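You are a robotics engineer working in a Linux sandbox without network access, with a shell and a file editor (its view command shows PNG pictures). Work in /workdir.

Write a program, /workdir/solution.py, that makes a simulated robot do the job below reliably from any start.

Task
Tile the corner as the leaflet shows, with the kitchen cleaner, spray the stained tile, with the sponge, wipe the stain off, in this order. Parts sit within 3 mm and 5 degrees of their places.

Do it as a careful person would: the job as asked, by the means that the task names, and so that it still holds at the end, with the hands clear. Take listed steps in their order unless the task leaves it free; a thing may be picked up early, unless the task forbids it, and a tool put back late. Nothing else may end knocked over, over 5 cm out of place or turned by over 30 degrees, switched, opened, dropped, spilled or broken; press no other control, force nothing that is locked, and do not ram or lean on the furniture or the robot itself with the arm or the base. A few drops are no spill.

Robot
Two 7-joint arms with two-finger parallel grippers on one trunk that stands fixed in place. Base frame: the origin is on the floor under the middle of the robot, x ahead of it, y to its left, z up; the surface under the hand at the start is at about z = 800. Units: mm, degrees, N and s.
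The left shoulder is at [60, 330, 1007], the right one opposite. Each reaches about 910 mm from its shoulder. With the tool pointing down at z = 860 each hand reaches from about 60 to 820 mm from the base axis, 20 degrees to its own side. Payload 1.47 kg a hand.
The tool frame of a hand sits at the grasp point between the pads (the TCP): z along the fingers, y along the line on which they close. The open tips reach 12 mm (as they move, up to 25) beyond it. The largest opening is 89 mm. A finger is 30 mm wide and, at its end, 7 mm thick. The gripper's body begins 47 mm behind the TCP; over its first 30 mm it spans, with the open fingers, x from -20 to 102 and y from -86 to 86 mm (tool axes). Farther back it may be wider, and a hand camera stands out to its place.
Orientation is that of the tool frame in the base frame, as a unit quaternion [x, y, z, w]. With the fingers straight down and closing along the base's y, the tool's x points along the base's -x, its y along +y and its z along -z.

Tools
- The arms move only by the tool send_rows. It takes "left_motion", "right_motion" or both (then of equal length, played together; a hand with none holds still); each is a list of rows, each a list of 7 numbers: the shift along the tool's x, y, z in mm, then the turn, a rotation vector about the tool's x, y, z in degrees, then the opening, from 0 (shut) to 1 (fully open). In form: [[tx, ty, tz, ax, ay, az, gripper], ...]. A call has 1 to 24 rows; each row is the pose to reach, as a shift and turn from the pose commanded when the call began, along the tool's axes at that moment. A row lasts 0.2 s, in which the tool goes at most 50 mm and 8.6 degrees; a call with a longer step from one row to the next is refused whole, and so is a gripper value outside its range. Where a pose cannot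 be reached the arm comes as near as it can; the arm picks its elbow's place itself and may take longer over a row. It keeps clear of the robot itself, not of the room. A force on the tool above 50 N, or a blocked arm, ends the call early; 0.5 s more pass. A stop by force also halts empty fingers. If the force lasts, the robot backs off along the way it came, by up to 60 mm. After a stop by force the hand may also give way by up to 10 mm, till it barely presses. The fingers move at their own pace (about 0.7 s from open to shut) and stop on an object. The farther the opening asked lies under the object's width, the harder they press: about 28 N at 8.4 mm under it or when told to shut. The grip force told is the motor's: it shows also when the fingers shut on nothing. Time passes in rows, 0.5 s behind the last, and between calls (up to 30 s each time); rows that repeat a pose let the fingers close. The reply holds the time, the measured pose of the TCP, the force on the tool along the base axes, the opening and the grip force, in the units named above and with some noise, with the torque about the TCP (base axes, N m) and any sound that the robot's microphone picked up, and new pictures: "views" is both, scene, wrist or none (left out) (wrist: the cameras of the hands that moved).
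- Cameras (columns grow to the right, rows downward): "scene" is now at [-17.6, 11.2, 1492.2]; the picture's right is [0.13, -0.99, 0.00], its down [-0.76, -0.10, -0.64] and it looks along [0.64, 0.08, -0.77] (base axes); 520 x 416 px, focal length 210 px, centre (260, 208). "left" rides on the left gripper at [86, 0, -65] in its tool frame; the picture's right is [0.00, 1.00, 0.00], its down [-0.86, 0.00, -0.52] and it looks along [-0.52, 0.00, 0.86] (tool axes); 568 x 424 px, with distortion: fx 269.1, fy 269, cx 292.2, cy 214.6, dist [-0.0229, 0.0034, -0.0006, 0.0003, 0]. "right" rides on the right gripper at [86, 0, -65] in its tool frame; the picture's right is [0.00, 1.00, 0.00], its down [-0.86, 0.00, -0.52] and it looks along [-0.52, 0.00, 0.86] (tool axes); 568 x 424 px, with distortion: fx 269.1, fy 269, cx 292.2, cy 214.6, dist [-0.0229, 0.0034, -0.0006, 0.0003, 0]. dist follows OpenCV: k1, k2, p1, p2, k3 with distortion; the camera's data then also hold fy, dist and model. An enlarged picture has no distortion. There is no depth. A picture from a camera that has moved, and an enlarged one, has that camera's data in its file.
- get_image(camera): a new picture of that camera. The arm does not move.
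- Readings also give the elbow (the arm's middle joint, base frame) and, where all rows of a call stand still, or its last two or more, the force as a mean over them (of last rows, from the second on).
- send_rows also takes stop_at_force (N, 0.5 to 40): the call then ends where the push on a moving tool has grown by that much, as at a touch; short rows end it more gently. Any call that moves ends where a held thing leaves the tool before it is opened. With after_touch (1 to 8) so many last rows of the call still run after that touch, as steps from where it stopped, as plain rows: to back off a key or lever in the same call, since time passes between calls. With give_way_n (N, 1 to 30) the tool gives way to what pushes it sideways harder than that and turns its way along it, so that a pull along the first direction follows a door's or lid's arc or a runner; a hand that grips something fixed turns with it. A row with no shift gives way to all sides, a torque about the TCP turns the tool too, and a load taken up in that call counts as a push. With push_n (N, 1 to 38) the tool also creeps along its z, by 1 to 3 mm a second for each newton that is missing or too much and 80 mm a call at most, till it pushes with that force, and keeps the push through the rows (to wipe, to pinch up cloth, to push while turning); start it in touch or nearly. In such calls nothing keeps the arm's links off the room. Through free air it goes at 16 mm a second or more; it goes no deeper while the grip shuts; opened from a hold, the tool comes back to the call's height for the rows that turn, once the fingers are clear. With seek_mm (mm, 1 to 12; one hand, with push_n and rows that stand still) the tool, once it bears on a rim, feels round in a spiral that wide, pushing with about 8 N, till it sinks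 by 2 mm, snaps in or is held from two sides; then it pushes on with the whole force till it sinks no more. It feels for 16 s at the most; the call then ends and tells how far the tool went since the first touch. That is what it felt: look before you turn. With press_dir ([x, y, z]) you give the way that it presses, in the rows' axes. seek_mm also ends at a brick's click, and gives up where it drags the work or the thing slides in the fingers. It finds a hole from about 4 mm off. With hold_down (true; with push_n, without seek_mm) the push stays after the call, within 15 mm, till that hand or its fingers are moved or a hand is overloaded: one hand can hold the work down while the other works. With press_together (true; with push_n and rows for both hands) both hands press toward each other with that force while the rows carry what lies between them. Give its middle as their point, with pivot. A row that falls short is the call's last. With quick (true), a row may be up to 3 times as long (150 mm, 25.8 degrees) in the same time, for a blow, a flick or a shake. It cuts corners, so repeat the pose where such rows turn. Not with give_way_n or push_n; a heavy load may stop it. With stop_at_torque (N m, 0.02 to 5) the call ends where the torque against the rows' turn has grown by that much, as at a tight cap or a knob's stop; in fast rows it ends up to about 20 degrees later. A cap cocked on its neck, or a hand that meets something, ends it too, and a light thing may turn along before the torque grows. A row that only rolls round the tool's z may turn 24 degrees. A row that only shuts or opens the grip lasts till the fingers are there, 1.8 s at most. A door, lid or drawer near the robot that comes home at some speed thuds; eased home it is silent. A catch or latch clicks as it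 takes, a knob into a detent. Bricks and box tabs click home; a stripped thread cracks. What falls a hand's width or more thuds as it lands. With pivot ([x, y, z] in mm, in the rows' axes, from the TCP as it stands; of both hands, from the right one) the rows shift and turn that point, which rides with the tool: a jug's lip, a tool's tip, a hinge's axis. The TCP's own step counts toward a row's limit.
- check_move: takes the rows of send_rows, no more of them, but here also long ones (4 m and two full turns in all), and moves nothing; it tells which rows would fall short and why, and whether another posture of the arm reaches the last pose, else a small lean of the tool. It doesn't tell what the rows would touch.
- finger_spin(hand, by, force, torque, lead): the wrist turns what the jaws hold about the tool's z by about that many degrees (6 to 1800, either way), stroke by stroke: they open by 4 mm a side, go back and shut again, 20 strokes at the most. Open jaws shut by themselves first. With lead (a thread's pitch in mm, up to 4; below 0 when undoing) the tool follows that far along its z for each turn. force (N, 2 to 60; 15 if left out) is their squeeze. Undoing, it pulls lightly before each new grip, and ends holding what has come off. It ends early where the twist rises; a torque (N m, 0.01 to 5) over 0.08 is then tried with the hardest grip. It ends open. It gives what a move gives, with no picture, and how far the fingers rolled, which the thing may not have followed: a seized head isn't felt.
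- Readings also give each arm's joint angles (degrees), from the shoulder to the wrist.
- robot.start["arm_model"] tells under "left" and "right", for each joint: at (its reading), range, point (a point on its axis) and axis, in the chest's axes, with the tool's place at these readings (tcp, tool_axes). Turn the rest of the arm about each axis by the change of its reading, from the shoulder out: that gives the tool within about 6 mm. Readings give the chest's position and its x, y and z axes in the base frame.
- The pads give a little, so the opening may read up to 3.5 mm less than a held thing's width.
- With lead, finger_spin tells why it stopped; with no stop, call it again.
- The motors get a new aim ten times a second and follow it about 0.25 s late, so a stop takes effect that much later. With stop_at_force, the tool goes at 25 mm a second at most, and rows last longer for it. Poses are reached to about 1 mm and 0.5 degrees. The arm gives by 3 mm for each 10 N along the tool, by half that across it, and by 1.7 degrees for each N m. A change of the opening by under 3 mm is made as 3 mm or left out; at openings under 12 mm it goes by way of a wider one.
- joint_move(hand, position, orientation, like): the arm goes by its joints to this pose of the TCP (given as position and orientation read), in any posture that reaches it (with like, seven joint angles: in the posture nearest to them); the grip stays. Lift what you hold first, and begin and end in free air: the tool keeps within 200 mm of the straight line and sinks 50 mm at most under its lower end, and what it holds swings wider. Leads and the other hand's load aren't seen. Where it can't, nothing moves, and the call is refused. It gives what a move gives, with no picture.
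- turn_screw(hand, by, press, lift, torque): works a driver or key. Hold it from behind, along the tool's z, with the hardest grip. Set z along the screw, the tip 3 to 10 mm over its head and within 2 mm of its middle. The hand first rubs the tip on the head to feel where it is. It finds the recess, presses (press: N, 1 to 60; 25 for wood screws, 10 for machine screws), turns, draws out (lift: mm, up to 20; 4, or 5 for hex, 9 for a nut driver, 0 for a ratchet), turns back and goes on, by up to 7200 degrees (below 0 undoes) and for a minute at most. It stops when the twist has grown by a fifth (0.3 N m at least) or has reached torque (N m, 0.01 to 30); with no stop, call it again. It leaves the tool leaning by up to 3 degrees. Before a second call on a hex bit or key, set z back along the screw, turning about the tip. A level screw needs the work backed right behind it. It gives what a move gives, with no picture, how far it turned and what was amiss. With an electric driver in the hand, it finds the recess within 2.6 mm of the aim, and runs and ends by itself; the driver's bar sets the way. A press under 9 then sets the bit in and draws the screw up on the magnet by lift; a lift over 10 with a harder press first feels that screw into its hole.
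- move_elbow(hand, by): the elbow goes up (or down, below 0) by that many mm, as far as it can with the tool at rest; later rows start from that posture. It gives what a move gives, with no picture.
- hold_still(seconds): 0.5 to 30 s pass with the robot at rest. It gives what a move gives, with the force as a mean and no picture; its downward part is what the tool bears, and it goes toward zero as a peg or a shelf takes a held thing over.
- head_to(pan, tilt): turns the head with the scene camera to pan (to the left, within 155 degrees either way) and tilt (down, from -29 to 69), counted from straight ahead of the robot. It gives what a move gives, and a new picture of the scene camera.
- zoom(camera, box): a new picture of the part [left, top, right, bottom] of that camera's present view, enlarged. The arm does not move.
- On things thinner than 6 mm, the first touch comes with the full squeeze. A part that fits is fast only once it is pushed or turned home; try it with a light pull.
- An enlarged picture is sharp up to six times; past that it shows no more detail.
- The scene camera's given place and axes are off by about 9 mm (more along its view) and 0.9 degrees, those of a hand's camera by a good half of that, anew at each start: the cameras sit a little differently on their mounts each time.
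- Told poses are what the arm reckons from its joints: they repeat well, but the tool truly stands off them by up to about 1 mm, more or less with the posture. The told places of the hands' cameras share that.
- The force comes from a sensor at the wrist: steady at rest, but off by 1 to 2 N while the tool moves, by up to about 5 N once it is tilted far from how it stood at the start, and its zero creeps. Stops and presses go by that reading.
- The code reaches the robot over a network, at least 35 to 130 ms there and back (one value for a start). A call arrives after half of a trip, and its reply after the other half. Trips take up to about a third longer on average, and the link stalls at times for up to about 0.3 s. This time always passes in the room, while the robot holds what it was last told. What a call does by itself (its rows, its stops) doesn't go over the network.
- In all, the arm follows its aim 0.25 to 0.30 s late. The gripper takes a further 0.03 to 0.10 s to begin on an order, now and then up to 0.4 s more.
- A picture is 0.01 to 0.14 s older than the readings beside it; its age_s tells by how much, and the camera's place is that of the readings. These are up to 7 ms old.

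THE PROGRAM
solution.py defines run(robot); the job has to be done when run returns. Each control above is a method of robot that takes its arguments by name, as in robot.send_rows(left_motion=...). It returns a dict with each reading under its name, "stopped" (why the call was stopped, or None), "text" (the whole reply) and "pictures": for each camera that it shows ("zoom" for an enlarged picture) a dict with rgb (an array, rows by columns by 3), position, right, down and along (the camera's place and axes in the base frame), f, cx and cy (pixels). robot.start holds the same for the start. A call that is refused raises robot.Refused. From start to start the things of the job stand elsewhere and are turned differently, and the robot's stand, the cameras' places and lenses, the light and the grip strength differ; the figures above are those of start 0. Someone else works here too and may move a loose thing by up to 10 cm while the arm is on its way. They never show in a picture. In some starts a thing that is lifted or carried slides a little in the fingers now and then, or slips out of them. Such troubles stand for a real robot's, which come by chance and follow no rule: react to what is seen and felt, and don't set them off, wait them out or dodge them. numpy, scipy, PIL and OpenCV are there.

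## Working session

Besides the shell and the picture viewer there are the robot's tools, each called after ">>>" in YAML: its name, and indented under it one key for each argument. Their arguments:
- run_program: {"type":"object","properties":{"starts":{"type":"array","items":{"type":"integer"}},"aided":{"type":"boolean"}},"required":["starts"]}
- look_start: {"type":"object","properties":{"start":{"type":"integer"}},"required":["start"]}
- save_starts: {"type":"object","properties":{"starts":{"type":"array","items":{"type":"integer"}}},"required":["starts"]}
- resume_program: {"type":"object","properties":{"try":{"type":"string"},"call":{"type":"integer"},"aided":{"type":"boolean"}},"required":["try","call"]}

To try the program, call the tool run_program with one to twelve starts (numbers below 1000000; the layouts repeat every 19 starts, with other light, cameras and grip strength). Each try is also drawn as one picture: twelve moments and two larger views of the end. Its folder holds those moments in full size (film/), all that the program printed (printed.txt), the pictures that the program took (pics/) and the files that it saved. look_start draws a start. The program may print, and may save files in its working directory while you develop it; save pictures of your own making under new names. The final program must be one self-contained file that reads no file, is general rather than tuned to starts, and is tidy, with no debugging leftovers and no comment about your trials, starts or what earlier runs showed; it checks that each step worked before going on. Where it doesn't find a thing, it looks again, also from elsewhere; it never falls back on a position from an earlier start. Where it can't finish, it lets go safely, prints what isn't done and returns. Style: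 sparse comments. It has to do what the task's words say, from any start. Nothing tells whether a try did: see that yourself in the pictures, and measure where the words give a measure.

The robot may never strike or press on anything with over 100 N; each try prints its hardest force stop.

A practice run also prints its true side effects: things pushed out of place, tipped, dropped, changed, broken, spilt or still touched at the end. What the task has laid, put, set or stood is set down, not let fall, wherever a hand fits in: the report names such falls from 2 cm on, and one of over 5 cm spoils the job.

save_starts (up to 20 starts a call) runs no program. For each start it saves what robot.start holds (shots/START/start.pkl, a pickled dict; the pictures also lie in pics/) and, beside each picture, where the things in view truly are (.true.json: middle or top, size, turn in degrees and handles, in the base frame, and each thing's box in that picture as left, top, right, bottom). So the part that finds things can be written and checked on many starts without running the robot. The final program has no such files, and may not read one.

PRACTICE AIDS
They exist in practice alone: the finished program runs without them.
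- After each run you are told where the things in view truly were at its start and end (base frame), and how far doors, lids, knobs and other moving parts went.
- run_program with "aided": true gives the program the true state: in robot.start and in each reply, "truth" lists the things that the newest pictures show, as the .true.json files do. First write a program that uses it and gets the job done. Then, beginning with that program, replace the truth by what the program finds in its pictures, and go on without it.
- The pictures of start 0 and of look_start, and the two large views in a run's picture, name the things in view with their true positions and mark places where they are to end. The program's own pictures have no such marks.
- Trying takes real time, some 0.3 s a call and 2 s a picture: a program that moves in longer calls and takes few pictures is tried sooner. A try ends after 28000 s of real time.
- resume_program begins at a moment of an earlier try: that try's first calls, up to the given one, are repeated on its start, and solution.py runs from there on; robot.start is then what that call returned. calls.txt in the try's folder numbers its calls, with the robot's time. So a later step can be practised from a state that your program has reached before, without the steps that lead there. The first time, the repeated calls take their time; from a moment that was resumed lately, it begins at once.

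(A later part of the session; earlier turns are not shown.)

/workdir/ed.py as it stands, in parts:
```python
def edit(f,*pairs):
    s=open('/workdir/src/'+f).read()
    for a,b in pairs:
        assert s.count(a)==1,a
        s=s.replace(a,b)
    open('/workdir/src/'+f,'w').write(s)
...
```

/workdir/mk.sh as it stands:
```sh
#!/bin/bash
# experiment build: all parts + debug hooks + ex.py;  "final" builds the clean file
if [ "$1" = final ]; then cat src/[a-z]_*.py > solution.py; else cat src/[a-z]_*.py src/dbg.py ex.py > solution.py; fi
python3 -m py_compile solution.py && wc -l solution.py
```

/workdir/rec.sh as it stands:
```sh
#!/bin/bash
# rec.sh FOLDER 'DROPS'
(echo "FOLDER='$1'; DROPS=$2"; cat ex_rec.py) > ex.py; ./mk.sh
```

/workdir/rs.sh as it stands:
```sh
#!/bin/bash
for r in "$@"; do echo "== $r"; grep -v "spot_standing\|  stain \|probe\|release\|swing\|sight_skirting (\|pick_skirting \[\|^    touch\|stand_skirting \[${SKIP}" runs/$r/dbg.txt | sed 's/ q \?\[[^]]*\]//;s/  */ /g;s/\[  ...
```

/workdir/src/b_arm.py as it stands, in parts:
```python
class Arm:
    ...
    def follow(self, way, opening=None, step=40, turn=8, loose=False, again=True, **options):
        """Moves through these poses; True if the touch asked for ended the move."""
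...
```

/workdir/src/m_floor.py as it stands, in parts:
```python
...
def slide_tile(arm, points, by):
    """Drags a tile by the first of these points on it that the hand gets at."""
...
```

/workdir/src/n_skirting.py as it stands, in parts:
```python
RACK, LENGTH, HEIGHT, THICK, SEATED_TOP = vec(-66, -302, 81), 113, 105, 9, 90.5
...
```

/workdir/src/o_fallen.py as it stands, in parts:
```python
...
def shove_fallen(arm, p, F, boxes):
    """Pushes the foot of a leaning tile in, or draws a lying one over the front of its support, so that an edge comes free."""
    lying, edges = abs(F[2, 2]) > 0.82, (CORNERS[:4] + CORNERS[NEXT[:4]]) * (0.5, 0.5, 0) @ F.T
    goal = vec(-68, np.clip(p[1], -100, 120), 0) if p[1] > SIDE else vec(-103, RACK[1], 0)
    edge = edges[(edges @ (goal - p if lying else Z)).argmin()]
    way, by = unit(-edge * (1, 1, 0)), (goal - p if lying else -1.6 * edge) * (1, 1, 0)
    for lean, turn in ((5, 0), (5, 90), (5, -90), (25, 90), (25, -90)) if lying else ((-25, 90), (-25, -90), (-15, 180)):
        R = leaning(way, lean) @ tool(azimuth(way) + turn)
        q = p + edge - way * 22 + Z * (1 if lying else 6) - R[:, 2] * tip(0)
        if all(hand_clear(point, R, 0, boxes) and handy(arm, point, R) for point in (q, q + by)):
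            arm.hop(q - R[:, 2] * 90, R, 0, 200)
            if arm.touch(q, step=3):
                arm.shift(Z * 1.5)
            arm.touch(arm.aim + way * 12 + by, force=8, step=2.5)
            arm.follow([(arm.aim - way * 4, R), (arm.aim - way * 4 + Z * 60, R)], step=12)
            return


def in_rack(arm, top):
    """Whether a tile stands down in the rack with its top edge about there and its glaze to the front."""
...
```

```bash
cd /workdir; cat src/m_floor.py | sed -n 1,311p
```

```text
WHITE, GREY = (113, 55), (113, 35.7)
TILE, SUPPLY, DEPTH = 10, -6, 9.5
BOARD = vec(*[(x, y, 0) for x in (-135, 20) for y in (0, 140, -140, 290)], (-135, -290, 0))
LANE = vec(-115, 70, 0)


@dataclass(eq=False)
class Cell:
    """A floor cell. Its tile is fed, tipped by `roll`, into the corner that lies toward `along` and `across`."""
    hand: str
    size: tuple
    middle: np.ndarray
    along: np.ndarray
    across: np.ndarray
    heading: float
    roll: float

    def tipped(self, pitch):
        return leaning(self.along, pitch) @ leaning(self.across, self.roll) @ tool(self.heading)

    def misses(self, p, F):
        """From the two ends of a tile with this top and these axes to where they belong."""
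        half = F[:, 0] * np.sign(F[:, 0] @ self.along) * 45
        return vec(*[(self.middle + s * (self.along * 45 - half) - p) * (1, 1, 0) for s in (1, -1)])

    def holds(self, p, F, margin):
        return np.linalg.norm(self.misses(p, F), axis=1).max() < margin and p[2] < TILE + 7


CELLS = [Cell('right', WHITE, -Y * 145, X, Y, 180, 25), Cell('right', WHITE, -Y * 87, X, Y, 180, 8),
         Cell('left', WHITE, Y * 87, X, Y, -180, 7), Cell('left', WHITE, Y * 145, X, Y, -180, 8),
         Cell('left', GREY, X * PITCH / 3, -Y, -X, -90, 26), Cell('left', GREY, X * 0, -Y, -X, -90, 10),
         Cell('right', GREY, -X * PITCH / 3, Y, -X, 90, 10)]


def loose_tiles(view, size, centre, half, step):
    """Tiles of this size that lie level beside the panel, as (middle of the top, yaw), the clearest first."""
    found = sorted(((*item, kind) for kind in (WHITE, GREY)
                    for item in rectangles(view, kind, centre, half, range(0, 180, 6), glazed, step)), key=lambda item: -item[0])
    tiles = []
    for i, (score, p, yaw, kind) in enumerate(found):
        rival = any(np.linalg.norm(p - other[1]) < 30 for other in found[:i])
        if kind == size and score > 0.45 and not rival and not on_panel(p):
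            p, R, share = fit_face([view], size, p, rot(Z, yaw), (10, 0.1, 0.1, 30))
            if share.mean() > 0.6 and -25 < p[2] < 30:
                tiles.append((p, azimuth(R[:, 0])))
    return tiles


def tile_guesses(arm, size):
    """Where tiles of this size seem to lie: on the arm's own side, the nearest first, else anywhere."""
    across = []
    for x, y, heading in ((-45, 245, 90), (-90, 40, 110), (-50, 290, 30), (-90, -100, 90), (-120, 200, 150)):
        centre = vec(x, y * arm.sign, SUPPLY)
        view = arm.look_from(*gaze(centre, tool(-heading * arm.sign, 62), 340))
        for p, yaw in sorted(loose_tiles(view, size, centre, (170, 230), 2), key=lambda tile: tile[0][1] * arm.sign):
            if (p[1] - 65) * arm.sign > 0:
                yield p, yaw
            else:
                across.append((p, yaw))
    yield from across


def tile_hold(arm, p, yaw):
    """The hand's axes for a tile: the way round that suits the wrist, and leaning away from the rack."""
    middle = arm.bearing(p) - 65 * arm.sign
    return leaning(-X, 4 * (p[1] < SIDE - 50)) @ tool(middle + wrap(yaw - middle, 180))


def sight_tile(arm, size, p, yaw):
    """Hovers over a supposed tile till it lies right under the hand; None if there is none."""
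    for _ in range(4):
        if arm.spare(p + Z * 165, tile_hold(arm, p, yaw)) < 5:
            return None
        view = arm.look_from(p + Z * 112, tile_hold(arm, p, yaw), size[1] + 16)
        tiles = loose_tiles(view, size, p, (100, 100), 1.5)
        if not tiles:
            return None
        old, (p, yaw) = p, min(tiles, key=lambda tile: np.linalg.norm(tile[0] - p))
        if np.linalg.norm((p - old)[:2]) < 15:
            return view, p, yaw
    return None


def pick_tile(arm, size, guesses):
    """Takes a tile by its long sides; returns where the middle of its top is in the tool's axes, and where it lay."""
    arm.unwind()
    for guess in guesses:
        sighting = sight_tile(arm, size, *guess)
        if sighting is None:
            continue
        view, p, yaw = sighting
        R = tile_hold(arm, p, yaw)
        # The narrow tiles lie by the basin: held off their middle, they keep the camera clear of it.
        hold = vec(25 * (size == GREY), 0, tip(size[1]) - DEPTH)
        top = arm.probe(p - R[:, 0] * hold[0], R, beyond=7, wary=True)
        if top is None or abs(top - p[2]) > 7:
            continue
        p, face, _ = fit_face([view], size, vec(*p[:2], top), rot(Z, yaw), (0.01, 0.1, 0.1, 30))
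        R = tile_hold(arm, p, azimuth(face[:, 0]))
        arm.go(p - R @ (hold + Z * (DEPTH + 5)), R)
        arm.grip(size[1] + 7)
        if arm.feel(R[:, 2], DEPTH + 5, 0, force=7, step=3):
            hold[2] = (p - arm.p) @ R[:, 2]
        if hold[2] < tip(size[1]) - 4 and abs(arm.grip(0) - size[1]) < 3.5:
            return hold, (p, yaw)
        arm.grip(size[1] + 6)
        arm.shift(Z * 30)
    return None, None


def lay_tile(arm, cell, hold):
    """Dips a corner of the tile into its cell, feels for the two ribs there and lets it down."""
    (length, width), u, v = cell.size, cell.along, cell.across
    flat, R = tool(cell.heading), cell.tipped(6.5 if cell.roll < 15 else 9)
    corner = hold + flat.T @ (u * length / 2 + v * width / 2 - Z * TILE)
    p = cell.middle + u * (length / 2 - 3) + v * (width / 2 - 2 - 3.5 * np.tan(np.radians(cell.roll))) + Z * 1.5 - R @ corner
    clear = v * 60 * (cell.roll > 15)
    above = vec(*(p + clear)[:2], 70)
    arm.go(vec(*(arm.aim - arm.aim_R[:, 2] * 65)[:2], 70), step=10)
    x, y = min(arm.aim[0], -20), arm.aim[1]
    lane = vec(x, y if u[1] and y > -100 else above[1], 70)
    arm.follow([(vec(x, y, 70), arm.aim_R), (lane, flat), (above, flat), (p + clear * 0.3 + Z * 24, R), (p + Z * 14, R)], step=25)
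    arm.go(p + Z * 9, step=5)
    arm.feel(-Z, 10.5, 3, force=3)
    arm.shift(Z * 1.8)
    arm.feel(u, 3.5, force=3, step=0.6)
    arm.feel(v, 2.5, 4, force=3, step=0.6)
    arm.grip(width + 4)
    arm.shift(-arm.R[:, 2] * 25, step=10)


def slide_tile(arm, points, by):
    """Drags a tile by the first of these points on it that the hand gets at."""
    for point, heading in product(points, (90, 180)):
        p, R = point + Z * tip(0), tool(-heading * arm.sign)
        if hand_clear(p, R, 0) and hand_clear(p + by, R, 0):
            arm.hop(p + Z * 90, R, 0, 125)
            arm.drag(p, by, R)
            arm.shift(Z * 50)
            return


def seat_tile(arm, cell):
    """Feels whether the tile lies flat in its cell, and drags it off a rib that it rests on; False if it does not get there."""
    R, u, v = cell.tipped(5.5), cell.along, cell.across
    top, room = cell.middle + Z * TILE, abs(u) * 45 + abs(v) * (cell.size[1] / 2 - 14)
    for attempt in range(5):
        if attempt or arm.aim[2] > 90:
            arm.hop(top - R[:, 2] * 120, R, 0, 125)
        heights = [arm.probe(top + d, R, 12, 6, wary=True) for d in (0, -u * 42, v * cell.size[1] * 0.33)]
        arm.shift(-R[:, 2] * 90, step=30)
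        if None in heights or max(heights) > TILE + 8:
            return False
        middle, end, side = heights
        if max(heights) < TILE + 2.2 and np.ptp(heights) < 0.9:
            return True
        downhill = unit(u * (end - middle) / 0.37 + v * (middle - side) / 0.33 + rot(Z, 90 * attempt) @ (u + v) * 0.5)
        slide_tile(arm, [top + np.clip(-d * downhill, -room, room) for d in (45, 30, 15, 0)], downhill * 10)
    return False


def tile_glaze(colour):
    """Either kind is bluer or much lighter than the panel."""
    return glazed(colour) & ((colour[..., 1] < -0.02) | (colour[..., 0] > 0.25))


def lies_well(p, F):
    return not on_panel(p) and F[2, 2] > 0.99


def sight_stray(arm, size, near, empty):
    """The middle and axes of the top of a tile that is astray about that place, or of any loose one if `near` is None."""
    def laid(face):
        return any(cell.holds(*face, 5) for cell in CELLS if cell not in empty)

    for centre in BOARD if near is None else vec(*near[:2], RIB) + vec((0, 0, 0), (-80, 0, 0), (0, 100, 0), (0, -100, 0)):
        arm.unwind()
        view = arm.look_from(*gaze(centre, tool(-90 * arm.sign, 65), 270))
        faces = [face for face in tilted_faces(view, size, centre, (110, 110), tile_glaze) if not laid(face)]
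        for p, F in sorted(faces, key=lambda face: np.linalg.norm(face[0] - centre)):
            second = arm.look_from(*gaze(p, tool(arm.bearing(p) - 140 * arm.sign, 75), 230))
            p, F, share = fit_face([view, second], size, p, F, (10, 10, 10, 30))
            astray = near is None or not lies_well(p, F) or p[2] < SUPPLY - 5 or np.linalg.norm((p - near)[:2]) < 50
            if astray and share.min() > 0.4 and share.mean() > 0.65 and not laid((p, F)):
                return p, F
    return None


def stray_holds(arm, size, p, F, rests):
    """For several places along a stray tile, how the hand best takes it to an empty support, as (taking, putting, support)."""
    F = F @ rot(Z, 180 * (F[2, 0] < 0))
    roll, holds = np.degrees(np.arctan2(F[2, 1], F[2, 2])), []
    for along in (min(300 * F[2, 0], 25), 40, -40):
        choices = []
        for pitch, flip, (rest, yaw) in product((0, 20, -20, 35, -35), (0, 180), rests):
            R = F @ rot(X, -0.2 * roll) @ rot(Y, pitch) @ tool(flip)
            q = p + F @ (along, 0, -TILE / 2) + R[:, 2] * (DEPTH - TILE / 2 - tip(size[1]))
            turn = tile_hold(arm, rest, yaw) @ tool(flip).T @ F.T
            poses = (q, R), (rest + turn @ (q - p), turn @ R)
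            twist = abs(wrap(heading_of(R) - arm.bearing(q) + 20 * arm.sign))
            if abs(roll) < 52 and twist < 150 and all(hand_clear(*pose, size[1]) and arm.spare(*pose) > 30 for pose in poses):
                choices.append((abs(pitch) + twist / 10 + np.linalg.norm(rest - p) / 20, *poses, (rest, yaw)))
        holds += [choice[1:] for choice in sorted(choices, key=lambda choice: choice[0])[:1]]
    return holds


def put_back(arm, size, taking, putting):
    """Takes a stray tile to a support; False if a finger is held up beside it."""
    q, R = taking
    arm.hop(q - R[:, 2] * 100, R, size[1] + 7)
    arm.go(q - R[:, 2] * 22, step=20)
    arm.feel(R[:, 2], 22, 0, force=6, step=2)
    shallow = arm.p - q
    if np.linalg.norm(shallow) > 8 or abs(arm.grip(0) - size[1]) > 4:
        arm.grip(size[1] + 7)
        arm.shift(-R[:, 2] * 100, step=20)
        return False
    arm.follow([(arm.aim - R[:, 2] * 10 + Z * 8, R), (arm.aim - R[:, 2] * 60 + Z * 20, R)], step=10)
    arm.set_down(putting[0] + putting[1] @ R.T @ shallow, putting[1], height=125)
    return True


def drag_stray(arm, cell, p, F):
    """Drags a tile that lies on the panel toward its cell."""
    misses = cell.misses(p, F)
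    end = np.linalg.norm(misses, axis=1).argmax()
    way, by = F[:, 0] * np.sign(F[:, 0] @ cell.along) * (1 - 2 * end), misses[end]
    points = [p + way * d for d in (40, 25, 10, 0, -20) if d < 5 or np.linalg.norm(misses[0] - misses[1]) > 5]
    slide_tile(arm, points, unit(by) * min(np.linalg.norm(by) + 3, 40))


def push_stray(arm, size, p, F, first):
    """Pushes a tile on the board slantwise toward the free lane in front of the panel, with one pad on its end."""
    off = (p - p.clip(-vec(BACK, -SIDE, 0), vec(BACK, -SIDE, 0))) * (1, 1, 0)
    across = level(azimuth(F[:, 0]) + 90)
    aside = across * np.clip((unit(off) * 58 - off) @ across, -35, 35)
    for end in vec(first, -first) * np.sign((p - LANE) @ F[:, 0]):
        out = unit(F[:, 0] * (end, end, 0))
        R, by = leaning(out, 15) @ tile_hold(arm, p, azimuth(across)), aside - out * 45
        pad = R @ (0, 44.5 * np.sign(R[:, 1] @ out), tip(89))
        q = p + F @ (end * size[0] / 2, 0, -TILE / 2) + out * 5 - Z * 2 - pad
        if all(hand_clear(point + Z * 5, R, 89) and arm.spare(point + Z * 110, R) > 5 for point in (q, q + by)):
            arm.hop(q + Z * 90, R, 89, 125)
            arm.go(q + Z * 25, step=20)
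            if arm.feel(-Z, 25, 0, force=5, step=2):
                arm.shift(Z * 1.5)
            arm.touch(arm.aim + by, force=10, step=2.5)
            arm.follow([(arm.aim - unit(by) * 4, R), (arm.aim - unit(by) * 4 + Z * 60, R)], step=12)
            return


def recover_tile(arm, empty, near, rests, awkward):
    """Gets a stray tile into a cell, or to where it can be picked up; returns that cell, or else that place."""
    size, takes, pushes, seatings = empty[0].size, 0, 0, 0
    cells = [cell for cell in empty if cell.size == size and cell.hand == arm.side]
    for _ in range(20):
        stray = sight_stray(arm, size, near, empty)
        if stray is None:
            break
        near, F = stray
        if lies_well(near, F) and not awkward:
            return None, (near, azimuth(F[:, 0]))
        cell = min(cells, key=lambda cell: np.linalg.norm(cell.misses(near, F)))
        holds = stray_holds(arm, size, near, F, rests)
        try:
            arm.unwind()
            if cell.holds(near, F, 3.5) and seatings < 2:
                seatings += 1
                if seat_tile(arm, cell):
                    return cell, None
            elif takes < len(holds):
                taking, putting, rest = holds[takes]
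                takes += 1
                if put_back(arm, size, taking, putting):
                    return None, rest
            elif on_panel(near):
                takes = 0
                drag_stray(arm, cell, near, F)
            else:
                pushes, takes = pushes + 1, 0
                push_stray(arm, size, near, F, 1 if pushes % 3 else -1)
        except Trouble:
            near = arm.p if np.linalg.norm((arm.p - near)[:2]) > 90 else near
            arm.withdraw()
    return None, None


def tile_floor(arm, empty, rests):
    """Lays a tile that is meant for the first empty cell; returns the cell in which it ends."""
    cell, guess = empty[0], None
    for _ in range(8):
        hold, near = None, guess and guess[0]
        try:
            hold, home = pick_tile(arm, cell.size, [guess] if guess else tile_guesses(arm, cell.size))
            if hold is not None:
                if cell.size == WHITE and abs(home[0][2] - SUPPLY) < 2:
                    rests.append(home)
                lay_tile(arm, cell, hold)
                if seat_tile(arm, cell):
                    return cell
                near = cell.middle
        except Trouble:
            near = arm.p
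            arm.withdraw()
        filled, guess = recover_tile(arm, empty, near, rests, awkward=hold is None)
        if filled:
            return filled
    raise Trouble('a floor cell could not be filled')
```

```bash
cd /workdir; cat one.sh; cat ex_one.py; cat ed.py; grep -n "WALL_TOP\|^WALLS\|^IN_THE_WAY\|def hand_clear" -A0 src/*.py | head; sed -n '/^def hand_clear/,/^def /p' src/*.py | head -30; sed -n 350,375p runs/111_start301/calls.txt | cut -c1-120
```

```text
#!/bin/bash
(echo "FOLDER='$1'; FILLED=$2; NEAR=$3"; cat ex_one.py) > ex.py; ./mk.sh
def run(robot):
  A=revive(robot,'right',FOLDER); slots=[*(Slot(vec(BACK, i * PITCH, RIB), -X, Y * (i or 1)) for i in (0, 1, -1)), Slot(vec(0, SIDE, RIB), Y, -X)]
  for s in slots[:FILLED]: s.filled=True
  try: _print(rack_fallen(A,vec(*NEAR),slots))
  except Exception as e:
    import traceback; print(traceback.format_exc()); _print('FAILED',repr(e))
  finally: _pk.dump(LOG,open('log.pkl','wb'))
def edit(f,*pairs):
    s=open('/workdir/src/'+f).read()
    for a,b in pairs:
        assert s.count(a)==1,a
        s=s.replace(a,b)
    open('/workdir/src/'+f,'w').write(s)
def between(f,a,b,new):
    s=open('/workdir/src/'+f).read(); i=s.index(a); j=s.index(b,i) if b else len(s)
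    open('/workdir/src/'+f,'w').write(s[:i]+new+s[j:])
src/d_panel.py:2:PITCH, RIB, BACK, SIDE, WALL_TOP = 116, 5, 69.2, -185, 101
src/d_panel.py:3:WALLS = vec([(BACK - 2, SIDE - 14, -20), (BACK + 14, 188, WALL_TOP + 2)], [(-72, SIDE - 14, -20), (BACK, SIDE + 2, WALL_TOP + 2)])
src/d_panel.py:4:IN_THE_WAY = vec([(BACK - 2, SIDE, -40), (BACK + 90, 190, WALL_TOP + 2)], [(-75, -362, -40), (BACK + 90, SIDE + 2, WALL_TOP + 2)],
--
src/d_panel.py:14:def hand_clear(p, R, opening, boxes=IN_THE_WAY):
--
src/n_skirting.py:63:    high = WALL_TOP + 18 - (upright @ hold)[2]
--
src/o_fallen.py:174:    high = WALL_TOP + 40 + span
--
def hand_clear(p, R, opening, boxes=IN_THE_WAY):
    """Whether the hand, coming along its fingers to this pose, keeps out of these boxes."""
    w, z = opening / 2, tip(opening)
    fingers = [(x, s * y, h) for x in (-16, 16) for s in (1, -1) for y, h in ((w, z), (w + 8, z), (w + 24, z - 45))]
    body = [(x, s * (w + 45 if x < 30 else 45), -45) for x in (-20, 20, 60, 102) for s in (-1, -0.5, 0, 0.5, 1)]
    return not blocked(p + vec(*fingers, *body) @ R.T, p - R[:, 2] * 2000, boxes).any()


def rib_points(spacing):
350 672.9 s send_rows
351 675.3 s send_rows
352 679.0 s send_rows
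353 680.0 s send_rows
354 681.5 s send_rows
355 684.7 s send_rows
356 685.5 s send_rows
357 685.6 s get_image
358 689.2 s send_rows
359 690.0 s send_rows
360 692.0 s send_rows
361 693.2 s send_rows
362 694.4 s send_rows
363 699.4 s send_rows
364 702.8 s send_rows
365 703.6 s send_rows
366 703.7 s get_image
367 704.8 s send_rows
368 707.8 s send_rows
369 707.9 s get_image
370 710.9 s send_rows
371 711.0 s get_image
372 714.1 s send_rows
373 714.1 s get_image
374 718.0 s send_rows
375 718.1 s get_image
```

```bash
cd /workdir; python3 - <<'E'
from ed import *
edit('o_fallen.py',("""            arm.follow([(arm.aim - way * 4, R), (arm.aim - way * 4 + Z * 60, R)], step=12)
            return
""","""            arm.follow([(arm.aim - way * 4, R), (arm.aim - way * 4 + Z * 60, R)], step=12)
            return
    if lying:
        slide_tile(arm, [p + Z * THICK / 2], by)
"""))
E
./one.sh 111_start301 0 '(15,27,15)'; grep -n "def revive" -A25 src/dbg.py
```

```text
1899 solution.py
64:def revive(robot,side,folder,wound=None):
65-    """An arm in the frame that it had in that run."""
66-    prep(robot); A=Arm(robot,side)
67-    e=[e for e in _pk.load(open(f'/workdir/runs/{folder}/log.pkl','rb')) if e['side']==side and e['origin'].any()][-1]
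68-    A.rebase(e['origin'],azimuth(e['axes'][:,0])); A.mount=e['mount']; A.neutral=e['neutral']
69-    return A
70-for _n in 'take_cleaner set_cleaner squeeze scrub wipe_stain'.split(): _trace(_n,None,lambda r,A,*a:f'{_fmt(r)} {A.p} w {A.width} {A.reply[A.side+"_finger_force"]} F {A.force} {qs(A)}')
71-_trace('sight_cleaner',None,lambda r,A,*a:f'{_fmt(r)} {qs(A)}'); _trace('sight_sponge')
72-_trace('spot_held',None,lambda r,v,f,B:r and f'{(r[0]+B@rot(Y,r[1])@TRIGGER-f-B@TRIGGER)@B} {r[1]:.1f}')
73-_trace('carry_cleaner',None,lambda r,A,g,s,t:f'angle {g.angle:.0f} {s.yaw:.0f}->{t[1]:.0f} ---')
74-_read=Arm.read; QLOG=[]
75-def _rd(self,reply):
76-    r=_read(self,reply); self.force=vec(*reply[self.side+'_ft_force'])@self.axes; QLOG.append((reply['clock'],self.side,reply[self.side+'_joint angles'],TAG[-1] if TAG else '')); return r
77-Arm.read=_rd
78-
79-_grip=Arm.grip
80-def _gr(self,o):
81-    if o==14: print('     release F',self.force,'M',self.reply['right_moment'],self.p-self.aim)
82-    return _grip(self,o)
83-Arm.grip=_gr
84-_jm=Arm.swing
85-def _sw(self,*a):
86-    t=self.reply['clock']; n=len(QLOG); _jm(self,*a)
87-    print('      swing',self.side,len(QLOG)-n,round(self.reply['clock']-t,1),qs(self))
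88-Arm.swing=_sw
89-
```

>>> resume_program:
  try: "111_start301"
  call: 366
  aided: true

```text
start 301: the program ran to its end; ended at 1023 s after 109 calls; force stops 0; side effects: none; picture: runs/112_start301/film.png
truly, at the start (base frame, mm): white floor tile middle [385.0, 385.0, 824.0], turned 0.0 degrees; white floor tile middle [358.0, 255.0, 824.0], turned -90.0 degrees; white floor tile middle [358.0, -39.0, 824.0], turned -90.0 degrees; white floor tile middle [358.0, -186.0, 824.0], turned -90.0 degrees; grey floor tile middle [532.0, 365.0, 824.0], turned 0.0 degrees; grey floor tile middle [532.0, 435.0, 824.0], turned 0.0 degrees; grey floor tile middle [358.0, 108.0, 824.0], turned -90.0 degrees; skirting tile middle [579.0, -186.0, 863.0], turned -90.0 degrees; stained tile middle [435.0, -186.0, 863.0], turned -90.0 degrees; skirting tile middle [483.0, -186.0, 863.0], turned -90.0 degrees; skirting tile middle [531.0, -186.0, 863.0], turned -90.0 degrees; kitchen cleaner middle [858.0, -204.0, 935.0], turned 120.0 degrees; sponge middle [687.0, -197.0, 816.0]; corner panel middle [506.0, 110.0, 873.0], turned -90.0 degrees; tiling board middle [455.0, 90.0, 816.0], turned -90.0 degrees
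truly, at the end (base frame, mm): white floor tile middle [501.0, 262.0, 840.0], turned 180.0 degrees; white floor tile middle [500.0, 203.0, 840.0], turned -180.0 degrees; white floor tile middle [500.0, -29.0, 840.0], turned 0.0 degrees; white floor tile middle [500.0, 29.0, 840.0], turned 0.0 degrees; grey floor tile middle [539.0, 116.0, 840.0], turned -90.0 degrees; grey floor tile middle [500.0, 116.0, 840.0], turned -90.0 degrees; grey floor tile middle [462.0, 116.0, 840.0], turned -90.0 degrees; skirting tile middle [579.0, -186.0, 863.0], turned -90.0 degrees; stained tile middle [435.0, -195.0, 863.0], turned -90.0 degrees; skirting tile middle [483.0, -186.0, 863.0], turned -90.0 degrees; skirting tile middle [531.0, -186.0, 863.0], turned -90.0 degrees; kitchen cleaner middle [858.0, -204.0, 935.0], turned 120.0 degrees; sponge middle [687.0, -197.0, 816.0]; tiling board middle [455.0, 90.0, 816.0], turned -90.0 degrees; corner panel middle [506.0, 111.0, 873.0], turned -90.0 degrees; tiling leaflet middle [520.0, -525.0, 933.0], turned -110.0 degrees
truly, parts that move: blue trigger turns from 0 (shut) to 30 (open) degrees: -0 at the start, -0 to -0 on the way, -0 at the end
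[ -66. -302.   81.]
```

```bash
cd /workdir; SKIP='\|spot_fallen' W=200 ./rs.sh 112_start301 | head -40; ./rec.sh 091_start301 '[(1.3,2.3),(1.5,2.3),(1.2,2.3),(1.4,2.3)]'
```

```text
== 112_start301
 sight_fallen [13.5 27.3 16.7] slope 2 face -108 long -89/-1 TRUE [16.5 27.1 14.3] y-90.0 t90 #24
 hooks 0
 slide_tile [-69.3 26.8 125.8] by [-81.5 0. -0. ]
 shove_fallen [-69.3 26.8 125.8] t912.7
 sight_fallen [-71.8 29.5 7.7] slope 26 face -180 long -100/-5 TRUE [-71.5 29.4 7.3] y-100.0 t65 #32
 hooks 1
 feel False -0.2 hook_tile True from [-31.2 19.1 42.9] n1 dir [-2.9 1.4 -9.5] open 35 end [-84.4 23.9 94.1] w 9.2 t994.0
 rack_tile (105 [-0. -0.7 -0.7]) [-66.8 -298.4 147.8] t1018.9
 in_rack True
 rack_fallen [-66. -302. 81.]
1924 solution.py
```

>>> resume_program:
  try: "091_start301"
  call: 354
  aided: true

```text
start 301: the program ran to its end; ended at 1456 s after 340 calls; force stops 0; side effects: none; picture: runs/113_start301/film.png
truly, at the start (base frame, mm): white floor tile middle [385.0, 385.0, 824.0], turned 0.0 degrees; white floor tile middle [358.0, 255.0, 824.0], turned -90.0 degrees; white floor tile middle [358.0, -39.0, 824.0], turned -90.0 degrees; white floor tile middle [358.0, -186.0, 824.0], turned -90.0 degrees; grey floor tile middle [532.0, 365.0, 824.0], turned 0.0 degrees; grey floor tile middle [532.0, 435.0, 824.0], turned 0.0 degrees; grey floor tile middle [358.0, 108.0, 824.0], turned -90.0 degrees; skirting tile middle [579.0, -186.0, 863.0], turned -90.0 degrees; stained tile middle [435.0, -186.0, 863.0], turned -90.0 degrees; skirting tile middle [483.0, -186.0, 863.0], turned -90.0 degrees; skirting tile middle [531.0, -186.0, 863.0], turned -90.0 degrees; kitchen cleaner middle [858.0, -204.0, 935.0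], turned 120.0 degrees; sponge middle [687.0, -197.0, 816.0]; corner panel middle [506.0, 110.0, 873.0], turned -90.0 degrees; tiling board middle [455.0, 90.0, 816.0], turned -90.0 degrees
truly, at the end (base frame, mm): white floor tile middle [501.0, 262.0, 840.0], turned 180.0 degrees; white floor tile middle [500.0, 203.0, 840.0], turned 180.0 degrees; white floor tile middle [500.0, -29.0, 840.0], turned 0.0 degrees; white floor tile middle [501.0, 29.0, 840.0], turned 0.0 degrees; grey floor tile middle [539.0, 116.0, 840.0], turned -90.0 degrees; grey floor tile middle [500.0, 116.0, 840.0], turned -90.0 degrees; grey floor tile middle [462.0, 116.0, 840.0], turned -90.0 degrees; skirting tile middle [501.0, -65.0, 873.0], turned 180.0 degrees; stained tile middle [565.0, 116.0, 873.0], turned -90.0 degrees; skirting tile middle [565.0, 232.0, 873.0], turned 90.0 degrees; skirting tile middle [565.0, 0.0, 873.0], turned -90.0 degrees; kitchen cleaner middle [858.0, -204.0, 935.0], turned 120.0 degrees; sponge middle [687.0, -197.0, 816.0]; corner panel middle [506.0, 110.0, 873.0], turned -90.0 degrees; tiling board middle [455.0, 90.0, 816.0], turned -90.0 degrees; spray head middle [821.0, 72.0, 945.0], turned -97.0 degrees
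truly, parts that move: blue trigger turns from 0 (shut) to 30 (open) degrees: -0 at the start, -0 to -0 on the way, -0 at the end; kitchen cleaner trigger turns from 0 (shut) to 20 (open) degrees: -0 at the start, -0 to -0 on the way, -0 at the end
TILED
```

```bash
cd /workdir; SKIP='\|spot_fallen' W=200 ./rs.sh 113_start301 | head -60
```

```text
== 113_start301
 DROP 1.64 [-10.9 -53. 238.6] 90 [69.2 0. 5. ]
 in_rack False
 sight_fallen [-25.1 -106.7 61. ] slope 89 face -178 long 92/1 TRUE [-24. -106.8 62.3] y-88.0 t0 #10
 hooks 1
 feel False 0.8 hook_tile True from [-24. -107.5 127. ] n1 dir [-0. 0.1 -10. ] open 19 end [-26. -107. 126.5] w 9.2 t776.2
 rack_tile (105 [-0. -1. -0.]) [-64.1 -298.1 147. ] t791.2
 in_rack True
 rack_fallen [-66. -302. 81.]

 seat_skirting True
 DROP 1.74 [1.1 54.2 237. ] 90 [69.2 116. 5. ]
 in_rack False
 sight_fallen [-72.9 33.7 5.8] slope 152 face 4 long -90/-2 TRUE [-73.4 35.4 5.3] y-90.0 t119 #22
 hooks 1
 feel False 0.9 hook_tile True from [-31.2 32.4 43.1] n1 dir [-3.1 0.3 -9.5] open 33 end [-85.7 30.4 89.8] w 9.2 t946.7
 rack_tile (105 [-0. 0.7 0.7]) [-66.2 -298.2 144.2] t969.6
 in_rack True
 rack_fallen [-66. -302. 81.]

 seat_skirting True
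 DROP 1.37 [9.6 -185.9 236.4] 90 [69.2 -116. 5. ]
 in_rack False
 sight_fallen [19.8 -258.9 51.4] slope 90 face 180 long 90/-1 TRUE [20.5 -258.9 50.3] y-90.0 t0 #34
 hooks 1
 feel False -0.0 hook_tile True from [19.7 -258.1 117.5] n1 dir [-0. -0.1 -10. ] open 19 end [19.7 -258.4 117.6] w 9.2 t1122.8
 rack_tile (105 [-0. -1. 0.]) [-66.4 -298. 148.5] t1136.5
 in_rack True
 rack_fallen [-66. -302. 81.]

 seat_skirting True
 DROP 1.72 [9.2 -142.7 236.3] 12 [0. -185. 5.]
 in_rack False
 sight_fallen [-74.5 -122.6 2.8] slope 152 face -3 long 1/28 TRUE [-73. -122.6 6.3] y180.0 t90 #46
 hooks 1
 feel False 0.2 hook_tile True from [-29.2 -121.7 41.9] n1 dir [-3.1 -0.2 -9.5] open 33 end [-85.9 -120.2 94.6] w 9.2 t1283.0
 rack_tile (113 [-0. 0.7 0.7]) [-65.4 -405.9 77.3] t1300.7
 in_rack False
 sight_fallen [-66. -312.3 27.7] slope 90 face 0 long 90/0 TRUE [-64.7 -312.6 28.3] y90.0 t0 #55
 hooks 1
 feel False 0.8 hook_tile True from [-65.8 -312.4 93.8] n1 dir [-0. 0. -10.] open 19 end [-65.9 -311.9 93.3] w 9.2 t1373.2
 rack_tile (105 [-0. 1. 0.]) [-65.4 -297.7 147.4] t1395.0
 in_rack True
 rack_fallen [-66. -302. 81.]

 seat_skirting True
```

View /workdir/runs/113_start301/film.png

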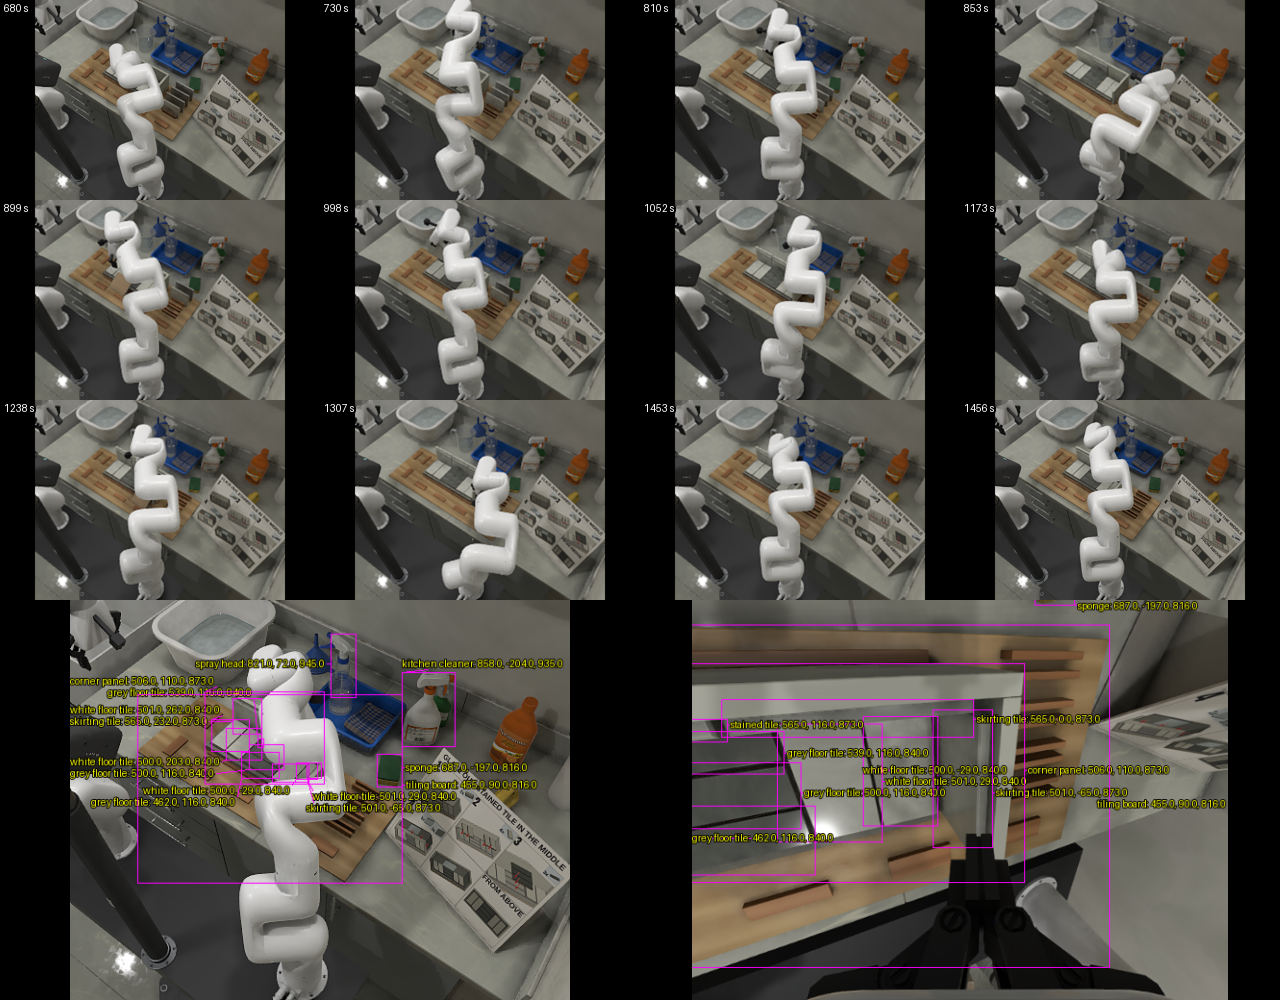

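```bash
cd /workdir; cp -r src src_bak_113; cp ex_all.py ex.py; ./mk.sh; cat ex_all.py; cat s3.sh
```

```text
1899 solution.py
_run=run
for _n in 'tile_walls clean_tile find_work tile_floors spray_stain'.split(): _trace(_n,None,lambda r,A,*a,_n=_n:('TILED ' if _n=='tile_walls' else '')+qs(A))
def run(robot):
  try: _run(robot)
  except Exception as e:
    import traceback; print(traceback.format_exc()); _print('FAILED',repr(e))
  finally:
    _pk.dump(LOG,open('log.pkl','wb')); _pk.dump(QLOG,open('q.pkl','wb'))
#!/bin/bash
# one short block per try
for r in "$@"; do echo "== $r $(tail -1 $r/printed.txt 2>/dev/null | cut -c1-150)"; grep "RAISED\|sight_stray\|put_back\|slide_tile\|seat_tile F\|pick_tile None\|carry_cleaner\|squeeze\|spot_held\|scrub\| stain \|None$" $r/dbg.txt | grep -v "spot_\(st\|sp\|cl\).*None\|probe" | sed 's/ *feel [A-Za-z]* *[-0-9.]*//g;s/  */ /g;s/ q \?\[.*//;s/\.[0-9]*\([] ]\)/\1/g;s/\[ /[/g;s/carry_cleaner angle/C/;s/ ---//;s/squeeze \([0-9]\).*/sq\1/;s/scrub None.*/scrub/;s/spot_held/H/;s/ stain / s/;s/sight_stray/S/' | tr '\n' ';' | cut -c1-${W:-700}; echo; done
```

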